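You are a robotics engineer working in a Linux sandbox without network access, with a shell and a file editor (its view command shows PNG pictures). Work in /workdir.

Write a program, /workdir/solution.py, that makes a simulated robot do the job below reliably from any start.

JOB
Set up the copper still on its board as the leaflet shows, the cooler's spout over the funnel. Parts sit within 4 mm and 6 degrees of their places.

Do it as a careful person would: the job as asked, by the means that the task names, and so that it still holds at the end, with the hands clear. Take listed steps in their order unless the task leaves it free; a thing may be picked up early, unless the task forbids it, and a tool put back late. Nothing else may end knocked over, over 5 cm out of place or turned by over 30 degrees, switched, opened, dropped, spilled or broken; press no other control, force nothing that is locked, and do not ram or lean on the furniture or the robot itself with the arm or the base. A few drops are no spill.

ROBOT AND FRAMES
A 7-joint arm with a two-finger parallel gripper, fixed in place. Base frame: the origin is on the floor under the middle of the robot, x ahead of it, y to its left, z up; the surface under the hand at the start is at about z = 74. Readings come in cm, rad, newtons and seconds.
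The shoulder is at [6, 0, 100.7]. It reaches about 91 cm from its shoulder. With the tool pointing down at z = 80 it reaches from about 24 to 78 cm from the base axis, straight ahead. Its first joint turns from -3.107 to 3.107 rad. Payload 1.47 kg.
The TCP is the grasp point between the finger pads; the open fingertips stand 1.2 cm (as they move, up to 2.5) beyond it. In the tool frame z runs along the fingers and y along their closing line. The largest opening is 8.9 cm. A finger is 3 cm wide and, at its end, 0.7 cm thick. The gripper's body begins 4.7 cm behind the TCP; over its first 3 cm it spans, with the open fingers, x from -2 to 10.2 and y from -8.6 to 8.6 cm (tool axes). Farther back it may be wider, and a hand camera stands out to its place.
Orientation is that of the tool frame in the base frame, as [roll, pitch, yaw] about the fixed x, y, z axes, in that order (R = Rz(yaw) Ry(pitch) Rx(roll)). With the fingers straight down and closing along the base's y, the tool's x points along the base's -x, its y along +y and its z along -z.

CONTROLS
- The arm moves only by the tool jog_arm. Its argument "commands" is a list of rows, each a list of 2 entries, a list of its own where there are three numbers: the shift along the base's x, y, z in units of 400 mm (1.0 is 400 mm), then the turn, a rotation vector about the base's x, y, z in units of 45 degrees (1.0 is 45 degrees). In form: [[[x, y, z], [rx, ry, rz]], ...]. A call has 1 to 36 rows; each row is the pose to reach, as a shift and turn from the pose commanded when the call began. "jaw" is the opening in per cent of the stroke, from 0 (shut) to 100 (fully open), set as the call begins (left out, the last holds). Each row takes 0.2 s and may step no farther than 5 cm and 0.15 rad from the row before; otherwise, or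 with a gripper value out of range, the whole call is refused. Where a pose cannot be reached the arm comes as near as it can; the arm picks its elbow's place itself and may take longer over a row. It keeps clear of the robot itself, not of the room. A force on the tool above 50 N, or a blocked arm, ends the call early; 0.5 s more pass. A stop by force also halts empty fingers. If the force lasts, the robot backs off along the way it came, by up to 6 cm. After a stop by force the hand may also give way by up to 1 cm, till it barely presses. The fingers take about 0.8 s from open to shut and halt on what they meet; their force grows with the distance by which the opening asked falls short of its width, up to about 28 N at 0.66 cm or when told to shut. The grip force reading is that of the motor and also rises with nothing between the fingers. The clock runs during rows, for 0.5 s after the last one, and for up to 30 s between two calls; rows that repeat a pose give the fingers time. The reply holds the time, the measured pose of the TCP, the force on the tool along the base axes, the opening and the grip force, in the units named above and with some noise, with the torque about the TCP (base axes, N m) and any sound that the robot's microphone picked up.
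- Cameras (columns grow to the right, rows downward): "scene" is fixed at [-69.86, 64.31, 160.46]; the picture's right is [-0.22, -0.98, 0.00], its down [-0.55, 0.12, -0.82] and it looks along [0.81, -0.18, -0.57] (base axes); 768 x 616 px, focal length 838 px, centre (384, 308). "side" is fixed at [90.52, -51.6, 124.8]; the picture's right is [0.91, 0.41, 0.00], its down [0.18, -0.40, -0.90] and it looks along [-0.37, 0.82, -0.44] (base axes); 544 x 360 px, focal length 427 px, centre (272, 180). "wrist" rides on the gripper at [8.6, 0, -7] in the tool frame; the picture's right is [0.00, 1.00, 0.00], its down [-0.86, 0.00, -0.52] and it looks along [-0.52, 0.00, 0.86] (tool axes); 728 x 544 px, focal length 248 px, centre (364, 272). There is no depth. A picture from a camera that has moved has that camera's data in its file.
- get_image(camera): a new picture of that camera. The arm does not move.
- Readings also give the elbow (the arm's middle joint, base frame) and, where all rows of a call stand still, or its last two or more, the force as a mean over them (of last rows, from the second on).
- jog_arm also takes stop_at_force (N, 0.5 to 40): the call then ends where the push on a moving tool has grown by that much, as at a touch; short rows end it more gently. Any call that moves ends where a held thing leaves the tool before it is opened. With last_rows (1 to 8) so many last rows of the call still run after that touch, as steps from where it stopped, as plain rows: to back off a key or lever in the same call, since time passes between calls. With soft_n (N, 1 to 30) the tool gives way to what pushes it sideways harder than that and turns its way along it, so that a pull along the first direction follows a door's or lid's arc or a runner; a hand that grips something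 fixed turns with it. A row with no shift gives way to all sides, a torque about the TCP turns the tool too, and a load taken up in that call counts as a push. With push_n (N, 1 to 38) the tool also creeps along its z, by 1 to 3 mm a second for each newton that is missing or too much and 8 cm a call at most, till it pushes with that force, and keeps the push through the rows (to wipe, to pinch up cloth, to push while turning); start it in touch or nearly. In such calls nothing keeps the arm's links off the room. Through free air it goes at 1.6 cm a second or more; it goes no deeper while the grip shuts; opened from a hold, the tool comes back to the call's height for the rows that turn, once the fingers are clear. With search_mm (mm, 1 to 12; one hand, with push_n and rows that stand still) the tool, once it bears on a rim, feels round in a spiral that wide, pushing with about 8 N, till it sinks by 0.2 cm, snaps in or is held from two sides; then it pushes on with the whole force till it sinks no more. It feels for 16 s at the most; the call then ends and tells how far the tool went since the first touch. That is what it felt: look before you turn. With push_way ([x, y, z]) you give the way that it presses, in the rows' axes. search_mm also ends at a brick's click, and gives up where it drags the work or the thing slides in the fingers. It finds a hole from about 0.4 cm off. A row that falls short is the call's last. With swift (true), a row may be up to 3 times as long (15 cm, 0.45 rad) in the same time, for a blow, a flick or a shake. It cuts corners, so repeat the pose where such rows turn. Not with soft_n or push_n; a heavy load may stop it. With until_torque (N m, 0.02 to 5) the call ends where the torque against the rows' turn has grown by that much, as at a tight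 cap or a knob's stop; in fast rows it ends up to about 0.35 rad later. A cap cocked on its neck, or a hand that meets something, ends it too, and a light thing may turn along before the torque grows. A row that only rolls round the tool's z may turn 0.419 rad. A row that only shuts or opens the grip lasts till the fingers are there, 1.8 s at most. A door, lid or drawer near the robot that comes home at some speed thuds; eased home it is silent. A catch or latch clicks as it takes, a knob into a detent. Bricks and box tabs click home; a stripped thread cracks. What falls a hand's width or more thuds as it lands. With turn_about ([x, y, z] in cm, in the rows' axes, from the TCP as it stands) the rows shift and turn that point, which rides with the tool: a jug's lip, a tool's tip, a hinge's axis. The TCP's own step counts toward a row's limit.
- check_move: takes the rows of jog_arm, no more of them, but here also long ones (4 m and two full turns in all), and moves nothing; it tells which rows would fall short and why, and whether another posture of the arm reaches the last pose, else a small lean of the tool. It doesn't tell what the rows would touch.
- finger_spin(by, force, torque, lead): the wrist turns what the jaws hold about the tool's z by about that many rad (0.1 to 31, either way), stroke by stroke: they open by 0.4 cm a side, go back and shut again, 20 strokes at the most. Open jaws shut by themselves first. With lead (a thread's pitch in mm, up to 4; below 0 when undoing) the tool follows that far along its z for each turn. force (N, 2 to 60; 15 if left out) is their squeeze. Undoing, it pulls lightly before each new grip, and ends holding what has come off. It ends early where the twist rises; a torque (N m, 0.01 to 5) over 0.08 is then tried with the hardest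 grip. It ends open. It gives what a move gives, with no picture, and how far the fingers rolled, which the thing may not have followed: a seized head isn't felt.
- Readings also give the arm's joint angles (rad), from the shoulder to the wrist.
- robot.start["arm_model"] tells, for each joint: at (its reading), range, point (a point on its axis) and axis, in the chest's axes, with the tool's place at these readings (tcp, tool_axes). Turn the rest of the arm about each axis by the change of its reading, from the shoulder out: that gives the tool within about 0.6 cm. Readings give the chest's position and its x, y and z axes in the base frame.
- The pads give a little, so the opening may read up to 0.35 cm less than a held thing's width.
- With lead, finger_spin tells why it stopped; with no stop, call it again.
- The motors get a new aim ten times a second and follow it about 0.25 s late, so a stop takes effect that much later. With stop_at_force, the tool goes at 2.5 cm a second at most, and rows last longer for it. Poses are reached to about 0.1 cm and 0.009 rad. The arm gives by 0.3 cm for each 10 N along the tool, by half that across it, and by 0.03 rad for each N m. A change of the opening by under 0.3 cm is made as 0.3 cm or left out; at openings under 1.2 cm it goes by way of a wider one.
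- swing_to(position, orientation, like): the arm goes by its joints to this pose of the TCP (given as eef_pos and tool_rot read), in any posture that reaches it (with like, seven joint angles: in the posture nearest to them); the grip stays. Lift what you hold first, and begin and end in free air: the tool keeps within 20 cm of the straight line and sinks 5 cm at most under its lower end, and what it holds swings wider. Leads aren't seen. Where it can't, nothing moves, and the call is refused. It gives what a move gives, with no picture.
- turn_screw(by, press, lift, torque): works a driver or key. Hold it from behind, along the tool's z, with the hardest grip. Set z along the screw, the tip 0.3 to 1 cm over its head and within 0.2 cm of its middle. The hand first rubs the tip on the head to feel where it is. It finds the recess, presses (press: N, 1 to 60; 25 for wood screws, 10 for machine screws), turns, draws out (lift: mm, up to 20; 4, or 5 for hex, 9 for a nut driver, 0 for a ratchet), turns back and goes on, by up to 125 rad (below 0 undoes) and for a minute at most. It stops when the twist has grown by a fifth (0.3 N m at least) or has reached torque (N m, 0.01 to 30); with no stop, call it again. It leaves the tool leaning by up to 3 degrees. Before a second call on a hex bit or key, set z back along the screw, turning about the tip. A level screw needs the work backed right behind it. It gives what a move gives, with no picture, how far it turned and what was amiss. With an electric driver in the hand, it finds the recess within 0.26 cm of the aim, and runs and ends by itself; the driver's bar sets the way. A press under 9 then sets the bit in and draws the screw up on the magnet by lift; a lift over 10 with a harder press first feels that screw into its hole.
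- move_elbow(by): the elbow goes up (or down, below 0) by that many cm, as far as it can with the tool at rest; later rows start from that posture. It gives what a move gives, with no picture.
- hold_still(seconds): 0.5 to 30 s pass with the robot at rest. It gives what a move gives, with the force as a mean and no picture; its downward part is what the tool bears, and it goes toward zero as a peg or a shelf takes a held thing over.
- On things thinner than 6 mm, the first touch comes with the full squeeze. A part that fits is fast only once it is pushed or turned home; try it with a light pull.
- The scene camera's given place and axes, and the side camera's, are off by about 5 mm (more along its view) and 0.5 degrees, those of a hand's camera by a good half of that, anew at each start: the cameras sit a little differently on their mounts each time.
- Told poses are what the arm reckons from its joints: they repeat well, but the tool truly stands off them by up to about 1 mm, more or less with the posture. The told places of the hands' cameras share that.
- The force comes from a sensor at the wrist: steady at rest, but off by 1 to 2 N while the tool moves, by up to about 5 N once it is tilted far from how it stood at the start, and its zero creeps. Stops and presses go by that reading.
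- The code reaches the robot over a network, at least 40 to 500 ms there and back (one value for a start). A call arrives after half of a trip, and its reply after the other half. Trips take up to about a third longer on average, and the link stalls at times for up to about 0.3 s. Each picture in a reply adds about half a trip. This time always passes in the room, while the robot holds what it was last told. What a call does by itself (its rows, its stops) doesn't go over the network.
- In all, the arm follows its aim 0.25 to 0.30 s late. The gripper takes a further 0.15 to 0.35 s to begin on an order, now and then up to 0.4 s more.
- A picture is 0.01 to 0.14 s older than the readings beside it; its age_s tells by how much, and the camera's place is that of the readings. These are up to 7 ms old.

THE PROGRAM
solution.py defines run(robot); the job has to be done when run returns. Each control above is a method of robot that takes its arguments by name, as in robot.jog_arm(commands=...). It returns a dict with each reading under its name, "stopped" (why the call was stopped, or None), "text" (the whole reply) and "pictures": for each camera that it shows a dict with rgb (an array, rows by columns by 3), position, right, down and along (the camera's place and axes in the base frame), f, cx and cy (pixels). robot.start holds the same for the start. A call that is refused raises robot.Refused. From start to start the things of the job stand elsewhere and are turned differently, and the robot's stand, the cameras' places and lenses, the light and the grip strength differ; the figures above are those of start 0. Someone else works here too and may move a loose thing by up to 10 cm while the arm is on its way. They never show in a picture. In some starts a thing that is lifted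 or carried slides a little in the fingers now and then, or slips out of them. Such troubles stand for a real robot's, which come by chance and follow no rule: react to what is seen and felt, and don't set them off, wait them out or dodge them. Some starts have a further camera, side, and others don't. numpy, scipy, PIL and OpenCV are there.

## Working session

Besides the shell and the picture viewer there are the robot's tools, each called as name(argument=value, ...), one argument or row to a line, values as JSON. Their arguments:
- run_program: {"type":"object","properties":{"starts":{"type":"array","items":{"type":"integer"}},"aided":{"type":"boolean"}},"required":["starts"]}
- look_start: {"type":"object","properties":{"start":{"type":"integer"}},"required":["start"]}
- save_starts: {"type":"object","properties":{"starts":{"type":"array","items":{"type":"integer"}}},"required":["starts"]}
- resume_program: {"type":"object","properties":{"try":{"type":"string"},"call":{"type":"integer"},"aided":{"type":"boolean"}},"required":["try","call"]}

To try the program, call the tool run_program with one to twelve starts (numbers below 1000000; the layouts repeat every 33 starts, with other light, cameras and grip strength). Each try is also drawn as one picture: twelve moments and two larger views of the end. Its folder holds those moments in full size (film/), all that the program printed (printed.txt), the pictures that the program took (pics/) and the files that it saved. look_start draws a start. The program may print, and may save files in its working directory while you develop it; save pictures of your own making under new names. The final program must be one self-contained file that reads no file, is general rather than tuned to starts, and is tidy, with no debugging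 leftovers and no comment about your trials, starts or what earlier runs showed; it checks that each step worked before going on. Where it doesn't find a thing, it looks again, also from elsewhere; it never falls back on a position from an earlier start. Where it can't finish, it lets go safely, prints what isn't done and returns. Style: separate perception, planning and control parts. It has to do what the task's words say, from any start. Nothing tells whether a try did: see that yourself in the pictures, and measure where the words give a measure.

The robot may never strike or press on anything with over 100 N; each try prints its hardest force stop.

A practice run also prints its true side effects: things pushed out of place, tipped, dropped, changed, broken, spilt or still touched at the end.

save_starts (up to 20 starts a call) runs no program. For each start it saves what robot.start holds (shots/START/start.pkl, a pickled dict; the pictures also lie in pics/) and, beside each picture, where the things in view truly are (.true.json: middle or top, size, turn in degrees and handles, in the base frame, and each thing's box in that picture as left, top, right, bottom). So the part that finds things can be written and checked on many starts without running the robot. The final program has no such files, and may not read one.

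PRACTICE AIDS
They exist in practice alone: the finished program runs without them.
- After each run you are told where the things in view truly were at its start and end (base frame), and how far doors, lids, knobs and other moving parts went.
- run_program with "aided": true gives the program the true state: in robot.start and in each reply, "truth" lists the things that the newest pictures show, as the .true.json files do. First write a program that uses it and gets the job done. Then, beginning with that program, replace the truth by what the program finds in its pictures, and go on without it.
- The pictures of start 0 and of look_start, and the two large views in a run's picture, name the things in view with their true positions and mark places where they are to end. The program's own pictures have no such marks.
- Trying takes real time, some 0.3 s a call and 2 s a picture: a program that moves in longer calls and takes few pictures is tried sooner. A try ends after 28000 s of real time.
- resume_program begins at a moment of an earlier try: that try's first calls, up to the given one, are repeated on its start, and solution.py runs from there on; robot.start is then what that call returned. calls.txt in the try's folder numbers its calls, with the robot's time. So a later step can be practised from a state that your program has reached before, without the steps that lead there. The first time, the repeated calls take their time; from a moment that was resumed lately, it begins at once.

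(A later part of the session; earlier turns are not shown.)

```bash
cd /workdir; cat src/c_hand.py src/d_see.py
```

```text
# ======================================================================================
# The robot
# ======================================================================================

FULL_OPENING = 8.88
PAD_HALF_WIDTH = 1.5
PAD_LENGTH = 3.6
CAMERA_PLACE = np.array([8.6, 0.0, -7.0])
CAMERA_SIGHT = np.array([-0.516, 0.0, 0.857])
DOWN = np.diag([1.0, -1.0, -1.0])

SHOULDER = np.array([6.0, 0.0, 100.7])
LINKS = np.array([[0, 0, 0], [0, 0, 0], [0, 0, 29.3], [5.25, 0, 0], [-7.75, 0, 34.25], [0, 0, 0], [-7.6, 0, 9.7]])
FLANGE_TO_TCP = 15.0
JOINT_LOW = np.array([-2.95, -1.9, -2.9, 0.56, -2.9, -1.55, -2.95])
JOINT_HIGH = np.array([2.95, 1.95, 2.9, 3.1, 2.9, 3.0, 2.95])
MOST_TWIST = np.array([1.4, 2.0])
MAST = np.array([-10.0, 17.0])
MAST_RADIUS = 2.3


def fingertip(opening):
    """How far beyond the TCP the fingers end; they swing on links as they close."""
    return float(np.sqrt(5.5 ** 2 - (opening / 2 - 0.9) ** 2) - 3.0)


def prism(half_width, outline):
    """The corners of a plate whose outline is given in the tool's y and z."""
    return np.array([(x, y, z) for x in (-half_width, half_width) for y, z in outline])


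def finger_outlines(opening):
    """One finger and its links, as seen along the tool's x."""
    y, z = opening / 2, fingertip(opening)
    return ([(y, z), (y + 0.7, z), (y + 1.25, z - PAD_LENGTH), (y, z - PAD_LENGTH)],
            [(y - 0.1, z - PAD_LENGTH), (y + 1.7, z - 3.7), (y + 4.2, z - 6.6), (y + 4.2, z - 8.0),
             (4.0, -9.5), (1.0, -7.0), (max(y - 1.2, 0), z - 4.8)])


def finger_solids(opening):
    """Both fingers and their links, each solid as a set of corners."""
    return [prism(PAD_HALF_WIDTH, outline) * [1, side, 1] for side in (-1, 1) for outline in finger_outlines(opening)]


def finger_points(opening, links=True):
    """Points on the fingers' surface, in the tool frame."""
    finger, link = finger_outlines(opening)
    points = [(x, y, z) for x in (-1.5, -0.5, 0.5, 1.5) for y, z in along_outline(finger, 0.95)]
    if links:
        points += [(x, y, z) for x in (-1.5, 0, 1.5) for y, z in along_outline(link, 1.6)]
    return np.vstack([points, np.multiply(points, [1, -1, 1])])


def box_points(low, high, spacing=1.6):
    points = grid(*[np.linspace(a, b, int(np.ceil((b - a) / spacing)) + 1) for a, b in zip(low, high)])
    return points[(np.isclose(points, low) | np.isclose(points, high)).any(1)]


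BODY_POINTS = np.vstack([box_points((-2.6, -5.1, -10), (2.6, 5.1, -4.7), 1.8), box_points((-5.7, -2, -12), (-3, 2, -8), 2.0),
                         box_points((7.5, -1.5, -10), (10.9, 1.5, -5.8), 1.7), box_points((4, -1.5, -13), (8, 1.5, -10), 3.0)])


def forward(joints):
    """For rows of joint angles: the tool's pose, and a point on and the axis of each joint."""
    rotation = np.tile(np.eye(3), (len(joints), 1, 1))
    place = np.tile(SHOULDER, (len(joints), 1))
    points, axes = [], []
    for index, link in enumerate(LINKS):
        place = place + rotation @ link
        a, b, about = (2, 0, 1) if index % 2 else (0, 1, 2)
        cos, sin = np.cos(joints[:, index, None]), np.sin(joints[:, index, None])
        first, second = rotation[:, :, a].copy(), rotation[:, :, b].copy()
        rotation[:, :, a], rotation[:, :, b] = cos * first + sin * second, cos * second - sin * first
        points.append(place)
        axes.append(rotation[:, :, about].copy())
    tools = poses(place + FLANGE_TO_TCP * rotation[:, :, 2], rotation * [-1, -1, 1])
    return tools, np.stack(points, 1), np.stack(axes, 1)


def arm_spheres(joints):
    """Spheres that enclose the arm behind the gripper: their middles for each row, and their radii."""
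    _, points, axes = forward(joints)
    elbow, wrist, flange = points[:, 3], points[:, 5], points[:, 6]
    spheres = [(flange + along * axes[:, 6], 4.6) for along in (3, -1, -5, -9)]
    spheres += [(wrist + aside * axes[:, 5], 5.2) for aside in (-4.5, 0, 4.5)]
    spheres += [(wrist - back * axes[:, 4] + aside * axes[:, 5], 5.0) for back in (6, 12) for aside in (-3, 3)]
    spheres += [(wrist - back * axes[:, 4], 5.2) for back in (17, 22, 27)]
    spheres += [(elbow + aside * axes[:, 3], 7.2) for aside in (-5.5, 0)]
    spheres += [((elbow + wrist - 27 * axes[:, 4]) / 2, 7.0), ((elbow + 2 * points[:, 2] + SHOULDER) / 4, 7.5)]
    return np.stack([s[0] for s in spheres], 1), np.array([s[1] for s in spheres])


def solve_joints(tools, joints, rounds, ease=np.ones(7)):
    """Moves rows of joint angles toward the tool poses by least squares; also tells which got there."""
    low, high = np.minimum(JOINT_LOW, joints), np.maximum(JOINT_HIGH, joints)
    for remaining in range(rounds, -1, -1):
        now, points, axes = forward(joints)
        turn = vector_of(tools[:, :3, :3] @ now[:, :3, :3].swapaxes(1, 2))
        error = np.c_[(tools[:, :3, 3] - now[:, :3, 3]) / 30, turn]
        reached = np.linalg.norm(error, axis=1) < 0.003
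        if reached.all() or not remaining:
            return joints, reached
        motion = np.concatenate([np.cross(axes, now[:, None, :3, 3] - points) / 30, axes], 2) * ease[:, None]
        step = (motion @ np.linalg.solve(motion.swapaxes(1, 2) @ motion + 0.002 * np.eye(6), error[..., None]))[..., 0] * ease
        joints = np.clip(joints + step / np.maximum(1, np.abs(step).max(1, keepdims=True) / 0.4), low, high)


def usual_joints(tools):
    """Joint angles for the tool poses with the elbow up; also tells which poses are in reach."""
    offset = tools[:, :3, 3] - 12 * tools[:, :3, 2] - SHOULDER
    joints = np.tile([0, 0.3, 0, 1.6, 0, 1.1, 0], (len(tools), 1))
    joints[:, 0] = np.arctan2(offset[:, 1], offset[:, 0])
    rest = forward(joints)[0][:, :3, :3].swapaxes(1, 2) @ tools[:, :3, :3]
    joints[:, 6] = np.arctan2(rest[:, 1, 0] - rest[:, 0, 1], rest[:, 0, 0] + rest[:, 1, 1])
    return solve_joints(tools, np.clip(joints, JOINT_LOW, JOINT_HIGH), 24, np.array([1, 1, 0.25, 1, 1, 1, 1]))


def joints_along(tools, start):
    """The joint angles with which the arm follows a path from its first pose; None where it cannot, or would twist itself up."""
    track = [np.asarray(start, float)[None]]
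    limits = np.maximum(MOST_TWIST, np.abs(track[0][0, [2, 4]]) + 0.1)
    for tool in tools[1:]:
        bent = np.where(np.arange(7) == 3, np.maximum(track[-1], JOINT_LOW), track[-1])
        joints, reached = solve_joints(tool[None], bent, 12)
        if not reached[0] or np.abs(joints - track[-1]).max() > 0.5 or (np.abs(joints[0, [2, 4]]) > limits).any():
            return None
        track.append(joints)
    return np.vstack(track)


def to_polar(tool):
    """A tool pose as seen from the shoulder: bearing, distance, height, twist and two angles of lean."""
    offset = tool[:3, 3] - SHOULDER
    attitude = rot_z(-heading(offset)) @ tool[:3, :3] @ DOWN
    lean = rotation_between(UP, attitude[:, 2])
    twist = yaw_of(lean.T @ attitude)
    return np.r_[heading(offset), np.hypot(*offset[:2]), tool[2, 3], twist, (rot_z(-twist) @ vector_of(lean))[:2]]


def from_polar(polar):
    bearing, distance, height, twist, *lean = polar
    place = np.r_[SHOULDER[:2] + distance * np.array([np.cos(bearing), np.sin(bearing)]), height]
    return pose(place, rot_z(bearing + twist) @ rot_of([*lean, 0]) @ DOWN)


# ======================================================================================
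# Perception
# ======================================================================================

ORIENTATIONS = 8


class Mount:
    """How a camera truly sits, as a correction in its own axes to where it is said to be."""

    def __init__(self, nominal=None):
        self.nominal = nominal
        self.error = np.zeros(6)

    def matrix(self):
        return pose(self.error[:3], rot_of(self.error[3:]))


def camera_pose(raw):
    return pose(raw['position'], Rotation.from_matrix(np.c_[raw['right'], raw['down'], raw['along']]).as_matrix())


class Picture:
    """One camera picture. `tool` and `opening` are given for the camera on the hand."""

    def __init__(self, raw, mount, tool=None, opening=None):
        self.rgb = np.asarray(raw['rgb'], np.uint8)
        self.told = camera_pose(raw) if tool is None else tool @ mount.nominal
        self.focal = float(raw['f'])
        self.centre = np.array([raw['cx'], raw['cy']]) - 0.5
        self.mount, self.tool, self.opening = mount, tool, opening
        self.smooth = cv2.GaussianBlur(self.rgb.astype(np.float32), (0, 0), 0.7)
        self.board = np.zeros(self.rgb.shape[:2], np.uint8)
        self.mask_hand()
        self._gradients(self.smooth)

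    @property
    def frame(self):
        return self.told @ self.mount.matrix()

    @property
    def eye(self):
        return self.frame[:3, 3]

    def project(self, points):
        local = apply(inverse(self.frame), points)
        return self.centre + self.focal * local[..., :2] / np.maximum(local[..., 2:], 0.5)

    def flow(self, points):
        """Pixels moved per cm that each point moves, as (point, picture axis, room axis)."""
        frame = self.frame
        local = apply(inverse(frame), points)
        depth = np.maximum(local[:, 2], 0.5)[:, None, None]
        return self.focal / depth * (frame[:3, :2].T - local[:, :2, None] / depth * frame[:3, 2])

    def pixels(self, uv):
        """Flat indices of the pixels at uv; what lies outside gets a pixel of the unusable border."""
        rows, cols = self.usable.shape
        return (np.clip(uv[..., 1] + 0.5, 0, rows - 1).astype(np.int32) * cols
                + np.clip(uv[..., 0] + 0.5, 0, cols - 1).astype(np.int32))

    def shows(self, points):
        return self.usable.ravel()[self.pixels(self.project(points))] > 0

    def mask_hand(self):
        """Marks the pixels that show the room, as the mount is now known."""
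        self.usable, self._cache = np.zeros(self.rgb.shape[:2], np.uint8), {}
        self.usable[3:-3, 3:-3] = 1
        if self.tool is not None:
            hand = np.zeros_like(self.usable)
            body = prism(2.7, [(-5.3, -4.6), (5.3, -4.6), (5.3, -7.5), (-5.3, -7.5)])
            for corners in finger_solids(self.opening) + [body]:
                uv = np.round(self.project(apply(self.tool, corners))).astype(np.int32)
                cv2.fillConvexPoly(hand, cv2.convexHull(uv), 1)
            self.usable[cv2.dilate(hand, np.ones((9, 9), np.uint8)) > 0] = 0

    def leaving_out(self, things):
        """The picture without the pixels that show these things; of the board, only its rings and edges go."""
        rest = copy(self)
        rest.usable = self.usable.copy()
        for name, frame in things.items():
            points = apply(frame, SHAPES[name].skin(0.6)[0])
            if name == 'board':
                rest.board = cv2.fillConvexPoly(0 * self.usable, np.int32(outline_of(self.project(points))), 1)
                points = apply(frame, SHAPES[name].outline(apply(inverse(frame), self.eye), 0.3)[0])
            points = points[self.shows(points)]
            radii = (2.0 if name == 'leaflet' else 0.5) * self.focal / apply(inverse(self.frame), points)[:, 2]
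            for (u, v), radius in zip(self.project(points), radii):
                cv2.circle(rest.usable, (round(u), round(v)), round(float(np.clip(radius, 1, 30))), 0, -1)
        return rest

    def for_brass(self):
        """The picture with edges that follow the rim of a yellow patch more than the glints on it."""
        if 'brass' not in self._cache:
            other, logs = copy(self), np.log(self.smooth + 12)
            other._cache = {'colours': self._likenesses(), 'brass': other}
            other._gradients(100 * np.dstack([logs.mean(2), 1.8 * np.tanh(logs @ np.float32([1, 1, -2]))]))
            self._cache['brass'] = other
        return self._cache['brass']

    def _gradients(self, channels):
        gx, gy = (cv2.Sobel(channels, -1, *d, ksize=3) / 8 for d in ((1, 0), (0, 1)))
        self.tensor = np.dstack([(gx * gx).sum(2), (gx * gy).sum(2), (gy * gy).sum(2)])
        energy = np.sqrt(self.tensor[::3, ::3, 0] + self.tensor[::3, ::3, 2])
        self.grain = max(float(np.percentile(energy[self.usable[::3, ::3] > 0], 30)), 0.7)

    def edge_strength(self, tensor, normal):
        """From 0 to 1: how clearly the gradients show an edge with this normal."""
        nx, ny = normal[..., 0], normal[..., 1]
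        across = tensor[..., 0] * nx * nx + 2 * tensor[..., 1] * nx * ny + tensor[..., 2] * ny * ny
        along = tensor[..., 0] + tensor[..., 2] - across
        clear = np.sqrt(np.maximum(across, 0)) - 1.5 * np.sqrt(np.maximum(along, 0)) - 0.3 * self.grain
        clear = np.maximum(clear, 0)
        return clear / (clear + 2.5 * self.grain)

    def _likenesses(self):
        if 'colours' not in self._cache:
            logs = np.log(self.smooth.reshape(-1, 3) + 6)
            features = logs @ np.float32([[1, 0, 1 / 3], [-1, -1, 1 / 3], [0, 1, 1 / 3]])
            sample = features[::7][self.usable.ravel()[::7] > 0]
            grey = sample[np.abs(sample[:, :2]).max(1) < 0.22]
            features -= np.median(grey if len(grey) else sample, axis=0)
            near = {}
            for shade, (mean, width) in COLOURS.items():
                name = shade.split()[-1]
                fit = np.exp(-0.5 * (((features - np.float32(mean)) / np.float32(width)) ** 2).sum(1))
                near[name] = np.maximum(near.get(name, 0), fit)
            rival = {name: 0.03 + 0.8 * near['bench'] * (name != 'bench') for name in near}
            self._cache['colours'] = {name: (254 * value / (value + rival[name]) - 127).astype(np.int8) for name, value in near.items()}
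        return self._cache['colours']

    def likeness(self, colour):
        """For each pixel, from -127 to 127: how much it looks like this colour and unlike the bench.

        The colour 'ground' is that of the board where the board is known to be, and else that of the bench.
        """
        if colour == 'ground':
            return np.where(self.board.ravel(), self.likeness('wood'), self.likeness('bench'))
        return self._likenesses()[colour]

    def edge_maps(self, slack):
        """Edge strength for each orientation, widened by `slack` pixels."""
        if ('edges', slack) not in self._cache:
            maps = []
            for a in np.arange(ORIENTATIONS) * np.pi / ORIENTATIONS:
                strength = self.edge_strength(self.tensor, np.array([np.cos(a), np.sin(a)], np.float32))
                strength = (255 * strength * self.usable).astype(np.uint8)
                if slack:
                    disc = cv2.getStructuringElement(cv2.MORPH_ELLIPSE, (2 * slack + 1,) * 2)
                    strength = cv2.blur(cv2.dilate(strength, disc), (3, 3))
                maps.append(strength.ravel())
            self._cache['edges', slack] = np.array(maps)
        return self._cache['edges', slack]


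def in_sight(picture, points, blockers):
    keep = picture.shows(points)
    for other, frame in blockers:
        back = inverse(frame)
        keep[keep] = ~other.hides(apply(back, points[keep]), apply(back, picture.eye))
    return keep


def colour_scores(shape, frame, pictures, options, blockers=()):
    """For each of the poses near `frame`, from -1 to 1: how well the pictures show the thing's colours there."""
    values = [np.zeros((len(options), 5))]
    for picture in pictures:
        points, colours = shape.faces(apply(inverse(frame), picture.eye), shape.grain)
        keep = in_sight(picture, apply(frame, points), blockers)
        pixels = picture.pixels(picture.project(apply_each(options, points)))
        values += [picture.likeness(colour)[pixels[:, keep & (colours == colour)]] for colour in set(colours)]
    return np.hstack(values).mean(1) / 127


def colour_match(shape, frame, pictures, blockers=()):
    return float(colour_scores(shape, frame, pictures, frame[None], blockers)[0])


def paleness(shape, frame, pictures, blockers):
    """From -1 to 1: how much less red a thing looks than the board under it; glass has little other colour."""
    values = [np.zeros(5)]
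    for picture in pictures:
        points = apply(frame, shape.faces(apply(inverse(frame), picture.eye), shape.grain)[0])
        pixels = picture.pixels(picture.project(points[in_sight(picture, points, blockers)]))
        redness = np.log(picture.smooth.reshape(-1, 3) + 6) @ np.float32([1, 0, -1])
        wood = redness[picture.board.ravel() & picture.usable.ravel() > 0]
        if len(wood):
            values.append(np.clip((np.median(wood) - redness[pixels]) / 0.2 - 1, -1, 1))
    return float(np.concatenate(values).mean())


def bareness(shape, frame, pictures):
    """From -1 to 1: how much the pixels close round a thing look like bare bench."""
    values = [np.full(10, 64)]
    for picture in pictures:
        hull = along_outline(outline_of(picture.project(apply(frame, shape.skin(shape.grain)[0]))), 3.0)
        pixels = picture.pixels(hull + 5 * unit(hull - hull.mean(0)))
        values.append(picture.likeness('bench')[pixels[picture.usable.ravel()[pixels] > 0]])
    return float(np.concatenate(values).mean() / 127)


def edge_points(picture, shape, frame, blockers, pixels_apart):
    """A thing's edge points that the picture shows and their tangents, in the thing's own frame."""
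    distance = np.linalg.norm(apply(frame, shape.middle) - picture.eye)
    spacing = max(pixels_apart * distance / picture.focal, shape.size / 40)
    points, tangents = shape.outline(apply(inverse(frame), picture.eye), spacing)
    keep = in_sight(picture, apply(frame, points), blockers)
    return points[keep], tangents[keep]


def visible_edges(picture, shape, frame, blockers=(), pixels_apart=3.0):
    """A thing's edge points that the picture shows, with their normals in the picture."""
    points, tangents = edge_points(picture, shape, frame, blockers, pixels_apart)
    points = apply(frame, points)
    along = unit(np.einsum('nij,nj->ni', picture.flow(points), tangents @ frame[:3, :3].T))
    return points, along[:, ::-1] * [1, -1]


def match_edges(picture, points, normals, reach):
    """For each point, the offset in pixels to the likeliest edge along its normal, and its strength."""
    if not len(points):
        return np.zeros(0), np.zeros(0)
    run = np.arange(-reach - 0.5, reach + 0.6, 0.5)
    uv = (picture.project(points)[:, None] + run[None, :, None] * normals[:, None]).astype(np.float32)
    tensor = cv2.remap(picture.tensor, uv[..., 0], uv[..., 1], cv2.INTER_CUBIC)
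    nx, ny = normals[:, :1], normals[:, 1:]
    slope = np.sqrt(np.maximum(tensor[..., 0] * nx * nx + 2 * tensor[..., 1] * nx * ny + tensor[..., 2] * ny * ny, 0))
    strength = picture.edge_strength(tensor, normals[:, None])[:, 1:-1]
    peak = (slope[:, 1:-1] >= slope[:, 2:]) & (slope[:, 1:-1] > slope[:, :-2])
    best = np.argmax(strength * peak * np.exp(-(run[1:-1] / reach) ** 2), axis=1)
    rows = np.arange(len(points))
    before, at, after = (slope[rows, best + k] for k in range(3))
    fraction = np.clip((after - before) / np.maximum(2 * (2 * at - before - after), 1e-6), -0.5, 0.5)
    return run[best + 1] + 0.5 * fraction, (strength * peak)[rows, best]


@dataclass
class Sighting:
    """A fitted pose. `support` is the share of the visible edges that were found where they belong."""
    frame: np.ndarray = None
    support: float = 0.0
    count: int = 0
    doubt: np.ndarray = None
    colour: float = 0.0

    @property
    def score(self):
        return self.support + 0.3 * self.colour


def edge_terms(picture, shape, frame, blockers, reach, pixels_apart=3.0):
    """Matched edge points, their pull (pixels per cm), their offsets and their weights."""
    points, normals = visible_edges(picture, shape, frame, blockers, pixels_apart)
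    offsets, strength = match_edges(picture, points, normals, reach)
    pull = np.einsum('ni,nij->nj', normals, picture.flow(points))
    return points, pull, offsets, strength


def robust_step(jacobian, offsets, strength, reach, stiffness, moved, rounds):
    """The change that best explains the offsets, with little heed to stray ones; and its normal matrix."""
    step = np.zeros(len(stiffness))
    for _ in range(rounds):
        weighted = jacobian.T * (strength ** 2 / (1 + ((offsets - jacobian @ step) / (0.3 * reach)) ** 2))
        normal = weighted @ jacobian + np.diag(stiffness)
        step = np.linalg.solve(normal, weighted @ offsets - stiffness * moved)
    return step, normal


def refine(shape, frame, pictures, freedom, blockers=(), axes=np.eye(3), pivot=None, reaches=(4, 3, 2, 1.5)):
    """Fits a pose to the edges in the pictures.

    `freedom` tells how far it may shift along the axes and turn about them; `pivot` is a point of the shape.
    """
    freedom = np.maximum(np.asarray(freedom, float), 1e-5)
    pivot = apply(frame, shape.middle if pivot is None else pivot)
    moved = np.zeros(6)
    for reach in reaches:
        terms = [edge_terms(picture, shape, frame, blockers, reach) for picture in pictures]
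        points, pull, offsets, strength = (np.concatenate(t) for t in zip(*terms))
        jacobian = np.c_[pull @ axes, np.cross(points - pivot, pull) @ axes]
        step, normal = robust_step(jacobian, offsets, strength, reach, freedom ** -2.0, moved, 6)
        moved += step
        frame = shifted(turned(frame, rot_of(axes @ step[3:]), pivot), axes @ step[:3])
        pivot = pivot + axes @ step[:3]
    found = (strength > 0.3) & (np.abs(offsets - jacobian @ step) < 1.0)
    return Sighting(frame, float(found.sum() / max(len(found), 20)), len(found), np.sqrt(np.diag(np.linalg.inv(normal))))


def edge_scores(shape, frame, pictures, options, blockers=(), slack=0):
    """For each of the poses near `frame`, the mean edge strength under the thing's outline."""
    total, count = np.zeros(len(options)), 10
    for picture in pictures:
        points, tangents = edge_points(picture, shape, frame, blockers, 3.0 + slack)
        uv = picture.project(apply_each(options, points))
        along = picture.project(apply_each(options, points + 0.1 * tangents)) - uv
        bins = np.round(np.arctan2(-along[..., 0], along[..., 1]) * ORIENTATIONS / np.pi).astype(int) % ORIENTATIONS
        total += picture.edge_maps(slack)[bins, picture.pixels(uv)].sum(1) / 255
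        count += len(points)
    return total / count


def best_apart(places, scores, count, apart):
    """The indices of the best scores whose places lie apart from each other."""
    scores, chosen = np.array(scores, float), []
    while len(chosen) < count and np.isfinite(scores).any():
        chosen.append(int(np.argmax(scores)))
        scores[np.linalg.norm(places - places[chosen[-1]], axis=1) < apart] = -np.inf
    return chosen


def track(shape, frame, pictures, options, freedom, blockers=(), **more):
    """The best fit of a thing that may have moved from `frame` to any of the poses `options`."""
    scores = edge_scores(shape, frame, pictures, options, blockers, slack=2)
    fits = [refine(shape, frame, pictures, freedom, blockers, **more)]
    marks = shape.marks(options)
    for index in best_apart(marks, scores, 2, 0.4):
        if all(np.linalg.norm(marks[index] - shape.marks(fit.frame)) > 0.2 for fit in fits):
            fits.append(refine(shape, options[index], pictures, freedom, blockers, **more))
    return max(fits, key=lambda fit: fit.support + 0.03 * (fit is fits[0]))


def swivel(shape, frame, pictures, reach, blockers=()):
    """The turn of a nearly round thing about its own axis at which its legs or spout fit the pictures best."""
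    body, limbs = shape.body_and_limbs
    turns = poses(np.zeros((17, 3)), [rot_z(a) for a in np.linspace(-0.14, 0.14, 17)])
    best = (0, frame)
    for angle in steps(reach, 0.28):
        base = frame @ pose(rotation=rot_z(angle))
        scores = sum(edge_scores(limbs, base, pictures, base @ turns, [*blockers, (body, frame)], slack) for slack in (0, 2))
        scores += 0.5 * colour_match(limbs, base @ turns[np.argmax(scores)], pictures, [(body, frame)])
        best = max(best, (scores.max(), base @ turns[np.argmax(scores)]), key=lambda option: option[0])
    return best[1]


def best_views(pictures, shape, frame, count=4):
    """The pictures that show the most of a thing, made ready for the glints on brass and tubes that lie flat."""
    points, _, colours = shape.skin(2 * shape.grain)
    points = apply(frame, points)
    best = sorted(pictures, key=lambda picture: -picture.shows(points).mean() / np.linalg.norm(picture.eye - frame[:3, 3]))[:count]
    glinting = is_tipped(frame) and ((colours == 'brass').mean() > 0.7 or shape is SHAPES['pipe'])
    return [picture.for_brass() for picture in best] if glinting else best


def calibrate(things, pictures, mount, reaches=(7, 6, 5, 4, 3, 2, 1.5)):
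    """Fits the camera's mount and the places of the standing things together; returns the places."""
    names = [name for name in things if lean_of(things[name]) < 0.05]
    views = {name: best_views(pictures, SHAPES[name], things[name], 8 if name == 'board' else 5) for name in names}
    things = dict(things)
    stiffness = np.r_[[0.5 ** -2] * 3, [0.008 ** -2] * 3, np.ones(3 * len(names))]
    for reach in reaches:
        rows, offsets, strength = [], [], []
        for index, name in enumerate(names):
            frame = things[name]
            for picture in views[name]:
                points, pull, offset, clear = edge_terms(picture, SHAPES[name], frame, blockers_of(things, name), reach, 4.0)
                axes, row = picture.frame[:3, :3], np.zeros((len(points), len(stiffness)))
                row[:, :6] = np.c_[-pull @ axes, -np.cross(points - picture.eye, pull) @ axes]
                row[:, 6 + 3 * index:9 + 3 * index] = np.c_[pull[:, :2], np.cross(points - frame[:3, 3], pull)[:, 2] * has_yaw(name)]
                rows.append(row)
                offsets.append(offset)
                strength.append(clear * (0.3 if name == 'leaflet' else 1))
        moved = np.r_[mount.error, np.zeros(3 * len(names))]
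        step = robust_step(np.vstack(rows), np.concatenate(offsets), np.concatenate(strength), reach, stiffness, moved, 8)[0]
        mount.error = mount.error + step[:6]
        for name, (x, y, yaw) in zip(names, step[6:].reshape(-1, 3)):
            things[name] = shifted(turned(things[name], rot_z(yaw), things[name][:3, 3]), [x, y, 0])
    return things


def without(things, *names):
    return {name: frame for name, frame in things.items() if name not in names}


def blockers_of(things, name, frame=None):
    """The things that may hide a part of this one: the near ones, and those that stand high."""
    place = (things[name] if frame is None else frame)[:3, 3]
    return [(SHAPES[other], at) for other, at in without(things, name, 'leaflet').items()
            if at[2, 3] > BENCH + 5 or np.linalg.norm(at[:2, 3] - place[:2]) < SHAPES[name].size + SHAPES[other].size + 12]
```

```bash
cd /workdir; cat src/e_find.py
```

```text
SURE = 0.68
LIKELY = 0.47
GONE = 0.33
SWIVELS = {'stand': np.pi / 4, 'bucket': np.pi}
SEARCH_ORDER = (('board', 'leaflet', 'pedestal', 'dish'), ('pot', 'bucket', 'stand', 'cradle', 'pipe'),
                ('helmet', 'coil', 'column', 'burner', 'basket', 'flask', 'rack', 'funnel', 'thermometer', 'wick'))


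class Overview:
    """The colours in several pictures, laid over a square of the bench, in which things are sought."""

    def __init__(self, pictures, middle, reach, cell=0.5):
        self.pictures, self.cell = pictures, cell
        side = steps(reach, cell)
        self.form = (len(side), len(side))
        self.places = grid(side + middle[0], side + middle[1], [BENCH])
        self.unexplained = pictures
        self._pixels, self._layers = {}, {}

    def leaving_out(self, things):
        """The overview without the pixels that show these things."""
        rest = copy(self)
        rest.unexplained, rest._layers = [picture.leaving_out(things) for picture in self.unexplained], {}
        return rest

    def _samples(self, colour, height):
        """For each picture and each cell at this height: the likeness to the colour, and whether it is shown."""
        if height not in self._pixels:
            self._pixels[height] = [picture.pixels(picture.project(self.places + height * UP)) for picture in self.pictures]
        pairs = list(zip(self.unexplained, self._pixels[height]))
        return (np.float32([picture.likeness(colour)[at] for picture, at in pairs]) / 127,
                np.float32([picture.usable.ravel()[at] for picture, at in pairs]))

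    def layer(self, colour, height):
        """How much each cell at this height has the colour, over all the pictures that show it."""
        if (colour, height) not in self._layers:
            likeness, shown = self._samples(colour, height)
            self._layers[colour, height] = ((likeness * shown).sum(0) / (shown.sum(0) + 1.0)).reshape(self.form)
        return self._layers[colour, height]

    def clear_layer(self, colour, floor):
        """How much each cell looks like bare bench or board, or at least unlike the colour, in its barest picture."""
        if ('clear', colour, floor) not in self._layers:
            bare, shown = self._samples('ground' if floor > 1 else 'bench', floor)
            clear = np.maximum(bare, -0.7 * self._samples(colour, floor)[0] - 0.1)
            self._layers['clear', colour, floor] = (np.where(shown, clear, -1).max(0) * shown.any(0)).reshape(self.form)
        return self._layers['clear', colour, floor]

    def _mean_over(self, layers, offsets):
        """For each cell, the mean of the layers at these offsets from it."""
        total = np.zeros(self.form, np.float32)
        rows, cols = self.form
        for layer, (i, j) in zip(layers, np.round(offsets[:, :2] / self.cell).astype(int)):
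            if abs(i) < rows and abs(j) < cols:
                total[max(-i, 0):rows - max(i, 0), max(-j, 0):cols - max(j, 0)] += \
                    layer[max(i, 0):rows + min(i, 0), max(j, 0):cols + min(j, 0)]
        return total.ravel() / len(offsets)

    def scores(self, shape, rest, floor):
        """How well the colours fit a thing that rests like this, with its middle over each cell and bare floor round it."""
        points, normals, colours = shape.skin(shape.grain)
        outer = (normals @ rest[2, :3] > -0.3) & (points @ rest[2, :3] < 12)
        outer[outer] = ~shape.hides((points + 0.1 * normals)[outer], apply(inverse(rest), 200 * UP), 0.3)
        points = apply(rest, points) - apply(rest, shape.middle) * [1, 1, 0]
        heights = np.round((points[outer, 2] + floor) / 0.7) * 0.7
        inside = self._mean_over([self.layer(*key) for key in zip(colours[outer], heights)], points[outer])
        if floor > 1:
            inside -= 0.7 * self._mean_over([self.layer('ground', height) for height in heights], points[outer])
        foot = outline_of((points[points[:, 2] < 8, None] + circle(1.0, 0, 8)).reshape(-1, 3))
        halo = along_outline(foot, shape.grain)
        names, counts = np.unique(colours[outer], return_counts=True)
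        return inside + 0.5 * self._mean_over([self.clear_layer(names[counts.argmax()], floor)] * len(halo), halo)

    def bench_outline(self):
        """The outline of all that looks like bare bench."""
        grey = np.uint8((self.layer('bench', 0) > 0.25) & (np.linalg.norm(self.places[:, :2], axis=1) > 27).reshape(self.form))
        grey = cv2.morphologyEx(grey, cv2.MORPH_OPEN, np.ones((round(3 / self.cell),) * 2, np.uint8))
        labels = cv2.connectedComponents(cv2.dilate(grey, np.ones((round(12 / self.cell),) * 2, np.uint8)))[1].ravel()
        largest = 1 + np.argmax(np.bincount(labels, minlength=2)[1:])
        return outline_of(self.places[(labels == largest) & (grey.ravel() > 0)])

    def spots(self, shape, rests, floors, count):
        """The likeliest spots, each with its score and with the poses there, the likeliest first.

        `floors` is the height of what a thing would rest on in each cell, or NaN.
        """
        scores = np.full((len(rests), len(floors)), -np.inf, np.float32)
        for floor in np.unique(floors[np.isfinite(floors)]):
            for row, rest in zip(scores, rests):
                row[floors == floor] = self.scores(shape, rest, floor)[floors == floor]
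        for index in best_apart(self.places, scores.max(0), count, 1.5 + 0.5 * shape.size):
            near = np.flatnonzero(np.linalg.norm(self.places - self.places[index], axis=1) < 1.6)
            cells, best = near[scores[:, near].argmax(1)], scores[:, near].max(1)
            yield best.max(), [shifted(rests[k], self.places[cells[k]] + floors[cells[k]] * UP - apply(rests[k], shape.middle) * [1, 1, 0])
                               for k in np.argsort(-best) if best[k] > best.max() - 0.45 / np.sqrt(shape.size)]


def all_yaws(name, rests):
    """The rests at as many turns about the vertical as it takes to tell them apart."""
    turned_rests = []
    for rest in rests:
        on_end = abs(rest[2, 2]) > 0.99
        count = 1 if on_end and (name in SWIVELS or not has_yaw(name)) else max(5 * SHAPES[name].size, 16)
        turned_rests += [pose(rotation=rot_z(a)) @ rest for a in 2 * np.pi * spread(count)]
    return turned_rests


def over(name, things, places):
    """For each place, whether it lies over the board or the rack."""
    if name not in things:
        return np.zeros(len(places), bool)
    return SHAPES[name].distance(apply(inverse(things[name]), places) * [1, 1, 0] + 0.5 * UP) < 0


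def in_range(places, beyond):
    distance = np.linalg.norm(places[:, :2] - SHOULDER[:2], axis=1)
    return (distance > 14) & (distance < 91 + beyond)


class Watch:
    """Keeps track of where the things are.

    `field` outlines what looks like the bench, `bench` the part of it that is known to bear things.
    `placed` names the parts that have been felt into their seats, `dim` those that show poorly there.
    """

    def __init__(self, tool, raw):
        self.mount = Mount(inverse(tool) @ camera_pose(raw))
        self.things, self.certainty, self.last_seen = {}, {}, {}
        self.field = self.bench = None
        self.placed, self.dim = set(), set()

    def board_bearing(self, scene):
        """Roughly where the board lies, as seen from the shoulder."""
        overview = Overview([Picture(scene, Mount())], SHOULDER, 95, 1.0)
        floors = np.where(in_range(overview.places, 0), 0, np.nan)
        _, frames = next(overview.spots(SHAPES['board'], all_yaws('board', [np.eye(4)])[::2], floors, 1))
        return heading(frames[0][:3, 3] - SHOULDER)

    def fit(self, name, frame, pictures, reach=1.2, trust=0.0):
        """Fits a thing near this pose, resting as the pose has it; legs and a spout are sought anew in several pictures only."""
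        shape, blockers = SHAPES[name], blockers_of(self.things, name, frame)
        pictures = best_views(pictures, shape, frame)
        tipped = min(0.08, 0.25 / shape.size) * (0.05 < lean_of(frame) < 3.1)
        freedom = [0.3, 0.3, 0.02 + tipped, tipped, tipped, 0.1 * (has_yaw(name) or tipped > 0)]
        sighting = track(shape, frame, pictures, shifted(frame, grid(*[steps(reach, reach / 7)] * 2, [0])), freedom, blockers)
        if name == 'pipe' and len(pictures) == 1 and not tipped:
            near = refine(shape, frame, pictures, [0, 0.3, 0, 0, 0, 0.1], blockers, frame[:3, :3])
            sighting = near if near.support + 0.2 > sighting.support else sighting
        elif trust:
            near = refine(shape, frame, pictures, freedom, blockers, reaches=(1.5, 1.5))
            sighting = near if near.support + trust > sighting.support else sighting
        if name in SWIVELS and len(pictures) > 1:
            sighting = refine(shape, swivel(shape, sighting.frame, pictures, SWIVELS[name], blockers), pictures, freedom, blockers, reaches=(2, 1.5))
            body, limbs = shape.body_and_limbs
            seen = refine(limbs, sighting.frame, pictures, np.zeros(6), [*blockers, (body, sighting.frame)], reaches=(1.5,))
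            sighting.support = min(sighting.support, 0.3 + seen.support)
        sighting.colour = colour_match(shape, sighting.frame, pictures, blockers)
        return sighting

    def follow(self, name, pictures, reach=1.2):
        return self.fit(name, self.things[name], pictures, reach)

    def askew(self, name, frame, pictures, pivot, shifts):
        """The best fit of a part that is tilted out of a pose about a pivot, and shifted."""
        shape, blockers = SHAPES[name], blockers_of(self.things, name, frame)
        tilts = [turned(frame, rot_of([x, y, 0]), pivot) for x, y in grid(steps(0.36, 0.12), steps(0.36, 0.12))]
        pictures = best_views(pictures, shape, frame)
        sighting = track(shape, frame, pictures, np.vstack([shifted(tilted, shifts) for tilted in tilts]),
                         [0.3, 0.3, 0.3, 0.08, 0.08, 0.05 * (has_yaw(name) or is_tipped(frame))], blockers)
        sighting.colour = colour_match(shape, sighting.frame, pictures, blockers)
        return sighting

    def at_seat(self, name, seat, pictures):
        """The best fit of a part that sits in its seat, or askew on the seat's rim."""
        level = self.vouch(name, self.fit(name, seat, pictures, 0.4, 0.08), pictures, True)
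        if level.score > SURE:
            return level
        shifts = grid(steps(0.8, 0.4), steps(0.8, 0.4), np.arange(0, 1.7, 0.4))
        askew = self.vouch(name, self.askew(name, seat, pictures, seat[:3, 3], shifts), pictures, True)
        return askew if askew.score > max(level.score + 0.12, LIKELY) else level

    def propped(self, name, frame, pictures):
        """The best fit of a part near this pose that leans on something."""
        shifts = grid(steps(1.6, 0.4), steps(1.6, 0.4), np.arange(-0.4, 1.3, 0.4))
        leaning = self.askew(name, frame, pictures, apply(frame, SHAPES[name].middle), shifts)
        return self.fit(name, leaning.frame, pictures, 0.4)

    def is_free(self, name, frame):
        """Whether no other thing takes up the room of this one."""
        points = apply(frame, SHAPES[name].skin(1.0)[0])
        return all(SHAPES[other].distance(apply(inverse(place), points)).min() > -0.6
                   for other, place in self.things.items() if other not in (name, 'board', 'rack', 'cradle', 'leaflet'))

    def vouch(self, name, sighting, pictures, seated=False):
        """Takes from a part's sighting the support that it owes to other things; in its seat, to the board's rings."""
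        if name not in STEP_OF or (seated and (STEP_OF[name].base != 'board' or 'board' not in self.things)):
            return sighting
        shape, frame = SHAPES[name], sighting.frame
        others = {'board': self.things['board']} if seated else without(self.things, name, 'rack', *['cradle'] * (name == 'pipe'))
        rests = [picture.leaving_out(others) for picture in best_views(pictures, shape, frame)]
        blockers, on_board = blockers_of(self.things, name, frame), over('board', self.things, apply(frame, shape.middle[None]))[0]
        if on_board and name == 'flask':
            sighting.colour = paleness(shape, frame, rests, blockers)
            if seated and sighting.colour > 0:
                return sighting
        own = refine(shape, frame, rests, np.zeros(6), blockers, reaches=(1.5,))
        sighting.support = min(sighting.support, 0.08 + own.support * min(1, own.count / (0.4 * sighting.count + 1)))
        if on_board and not seated:
            sighting.colour = min(sighting.colour, 0.2)
        elif is_tipped(frame) and not on_board:
            sighting.colour = min(sighting.colour, 0.2 + bareness(shape, frame, rests))
        return sighting

    def _fits_at(self, name, frames, pictures):
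        """Fits the few poses at one spot whose outlines the pictures show best."""
        shape = SHAPES[name]
        reach = max(1.2, 0.13 * shape.size)
        if name == 'leaflet':
            frames = [frame for frame in frames if frame[:3, 1] @ (frame[:3, 3] - SHOULDER) > 0]
        if len(frames) > 3:
            pictures, shifts = best_views(pictures, shape, frames[0]), grid(*[steps(reach, reach / 4)] * 2, [0])
            options = [shifted(frame, shifts) for frame in frames[:64]]
            scores = np.array([edge_scores(shape, frame, pictures, near, slack=1)
                               + (0.3 * colour_scores(shape, frame, pictures, near) if shape.size < 8 else 0)
                               for frame, near in zip(frames, options)])
            frames = [options[index][scores[index].argmax()] for index in np.argsort(-scores.max(1))]
        return [self.fit(name, frame, pictures, reach) for frame in frames[:3 if shape.size > 4 else 5]]

    def seek(self, name, overview, rests, on_board, leaning):
        """The best sighting of a thing in any of these rests, either on the board or anywhere beside it."""
        shape, places = SHAPES[name], overview.places
        floors = np.where(on_board, 1.55, 0.4 * over('rack', self.things, places))
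        floors[(over('board', self.things, places) != on_board) | ~in_range(places, 0.6 * shape.size)
               | (depth_in(self.field, places) < -1)] = np.nan
        best, top = Sighting(), -1
        count = 5 if shape.size > 4 else 14 if len(rests) == 1 else 8
        for rank, (score, frames) in enumerate(overview.spots(shape, all_yaws(name, rests), floors, count)):
            top = max(top, score)
            if score < top - (0.05 if best.score > SURE else 0.3):
                break
            fits = self._fits_at(name, frames, overview.pictures)
            if leaning and rank < 2 and max(fit.score for fit in [best, *fits]) < SURE:
                fits.append(self.propped(name, max(fits, key=lambda fit: fit.score).frame, overview.pictures))
            for sighting in fits:
                if sighting.score > best.score and self.is_free(name, sighting.frame):
                    best = max(best, self.vouch(name, sighting, overview.pictures), key=lambda each: each.score)
        return best

    def _sight(self, name, overview, ways):
        """The best sighting of a thing where it last stood, or in its first few ways: upright, tipped over, and both on the board."""
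        last = self.things.get('cradle') if name == 'pipe' else self.last_seen.get(name)
        best = Sighting()
        if last is not None and apply(last, SHAPES[name].skin(1.0)[0])[:, 2].min() < BENCH + 2.5:
            best = self.vouch(name, self.fit(name, last, overview.pictures, 2.0), overview.pictures)
            best = best if self.is_free(name, best.frame) else Sighting()
        options = [(False, False), (True, False), (False, True), (True, True)][:ways if name in STEP_OF else 1]
        for tipped, on_board in options:
            if (tipped or name != 'pipe') and best.score < SURE + 0.12 * (not tipped and not on_board):
                if tipped and 'rack' in self.things:
                    overview = overview.leaving_out({'rack': self.things['rack']})
                other = self.seek(name, overview, rests_of(name) if tipped else [pose(0.4 * UP * (name == 'cradle'))], on_board,
                                  ways == 4 and name in STEP_OF)
                best = other if other.score > best.score + 0.04 * tipped else best
        return best

    def find(self, names, pictures, middle, reach, ways):
        """Seeks these things round a place, with all four ways also in their seats, and notes those that it finds."""
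        overview = Overview(pictures, middle, reach, 0.5 if min(SHAPES[name].size for name in names) < 5 else 1.0)
        self.forget(*names)
        overview = overview.leaving_out(without(self.things, 'rack'))
        for name in sorted(names, key=lambda name: STEPS.index(STEP_OF[name]) if name in self.placed else -1):
            best = Sighting()
            if ways == 4 and name in STEP_OF and has_seat(STEP_OF[name], self.things):
                best = self.at_seat(name, seat_of(STEP_OF[name], self.things), pictures)
            elsewhere = self._sight(name, overview, ways) if best.score < SURE else Sighting()
            if name in self.placed and max(elsewhere.score - 0.2, GONE + 0.05) < best.score < SURE:
                self.things[name], self.certainty[name] = best.frame, SURE
                self.dim.add(name)
            elif max(best.score, elsewhere.score) > LIKELY - 0.12 * (ways == 1):
                self.note(name, max(best, elsewhere, key=lambda each: each.score))
            if name in self.things and name not in ('cradle', 'rack'):
                overview = overview.leaving_out({name: self.things[name]})

    def note(self, name, sighting):
        """Keeps a sighting; one of a part that lies is never sure before a close look."""
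        self.things[name] = sighting.frame
        self.certainty[name] = min(sighting.score, SURE - 0.01) if is_tipped(sighting.frame) else sighting.score

    @property
    def missing(self):
        return [name for group in SEARCH_ORDER for name in group if name not in self.things]

    def forget(self, *names):
        self.last_seen.update({name: self.things[name] for name in names if name in self.things})
        self.things = without(self.things, *names)

    def find_all(self, pictures, middle):
        """Finds the things, the plainest first, and with them how the camera sits."""
        self.field = Overview(pictures, middle, 75, 1.0).bench_outline()
        for group in SEARCH_ORDER:
            self.find(group, pictures, middle, 66, 1 + (group is SEARCH_ORDER[-1]))
            if self.things:
                self.things = calibrate(self.things, pictures, self.mount)
                for picture in pictures:
                    picture.mask_hand()
        for name in list(self.things):
            self.note(name, replace(self.follow(name, pictures, 0.3), frame=self.things[name]))
            if self.certainty[name] < LIKELY:
                self.forget(name)
        feet = [apply(frame, SHAPES[name].skin(1.0)[0]) for name, frame in self.things.items() if self.certainty[name] > SURE]
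        self.bench = outline_of(np.vstack([middle] + [points[points[:, 2] < BENCH + 1] for points in feet]))

    def check(self, name, pictures):
        """The sighting of a thing where it is thought to be, or None if the pictures show too little of that place."""
        shape, frame, blockers = SHAPES[name], self.things[name], blockers_of(self.things, name)
        clear = []
        for picture in best_views(pictures, shape, frame):
            if picture.shows(apply(frame, shape.skin(2 * shape.grain)[0])).mean() > 0.4:
                outline = apply(frame, shape.outline(apply(inverse(frame), picture.eye), shape.size / 15)[0])
                if in_sight(picture, outline, blockers).mean() > 0.55:
                    clear.append(picture)
        if not clear:
            return None
        sighting = refine(shape, frame, clear, [0.1, 0.1, 0.02, 0, 0, 0.01 * has_yaw(name)], blockers, reaches=(3, 1.5))
        sighting.colour = colour_match(shape, sighting.frame, clear, blockers)
        return self.vouch(name, sighting, clear, True) if sighting.count >= 25 else None

    def neighbours(self, name):
        """The other parts that stand close to this one."""
        place = self.things[name][:2, 3]
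        return [other for other, frame in without(self.things, name).items()
                if other in STEP_OF and np.linalg.norm(frame[:2, 3] - place) < SHAPES[name].size + SHAPES[other].size + 12]

    def gone(self, pictures, names):
        """Those of the things that the pictures show not to be where they were, and that bear no part that still is."""
        sightings = {name: self.check(name, pictures) for name in names}
        gone = [name for name, sighting in sightings.items()
                if sighting and max(sighting.score, sighting.support) < GONE - 0.18 * (name in self.dim)]
        borne = [step for step in STEPS if sightings.get(step.part) and step.part not in gone and misfit(step, self.things) < 2]
        return [name for name in gone if not any(name in step.bases for step in borne)]

    def in_hand(self, step, picture, grasp):
        """Fits the held part, which may have slid or swung in the fingers since it was grasped.

        One picture hardly tells these apart, so each counts only where it fits clearly better,
        and the more so the farther it takes the part aside or up: a part slides by its weight.
        """
        self.things[step.part] = frame = picture.tool @ inverse(grasp)
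        shape, axes = SHAPES[step.part], picture.tool[:3, :3]
        loose = step.grip.pinch or step.part == 'pipe'
        pivot = apply(grasp, [0, 0, fingertip(step.grip.width) - 1.2])
        firm = np.array([0.25, 0.1, 0.05, 0.05 if loose else 0.008, 0.008, 0.04 if loose else 0.008])
        sags, swings = grid(steps(0.04 * loose, 0.02), [0], [0]), grid(steps(0.36 * loose, 0.12), steps(0.36, 0.12), [0])
        offsets, slides = grid(steps(0.6, 0.2), steps(0.2, 0.1), [0]), grid(steps(0.8, 0.2), [0], np.arange(-0.6, 2.1, 0.2))
        rated = []
        for turns, shifts, extra, margin in ((sags, offsets, 0, 0), (sags, slides, [0, 0, 0.3, 0, 0, 0], 0.08),
                                             (swings, slides, [0, 0, 0.3, 0.03 * loose, 0.06, 0], 0.18)):
            options = np.vstack([shifted(turned(frame, rot_of(axes @ turn), apply(frame, pivot)), shifts @ axes.T) for turn in turns])
            fit = track(shape, frame, [picture], options, firm + extra, axes=axes, pivot=pivot)
            x, y, rise = apply(fit.frame, pivot) - apply(frame, pivot)
            rated.append((fit.support - margin - 0.4 * min(np.hypot(x, y) + max(rise, 0), 0.8), fit))
        return max(rated, key=lambda each: each[0])[1]

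    def settle(self, name, picture):
        """Corrects a thing's place by a little, if the picture shows enough of it."""
        freedom = [0.04, 0.04, 0.01, 0, 0, 0.003 * has_yaw(name)]
        fit = refine(SHAPES[name], self.things[name], [picture], freedom, blockers_of(self.things, name))
        if fit.count > 25 and fit.support > 0.45:
            self.things[name] = fit.frame
        return fit
```

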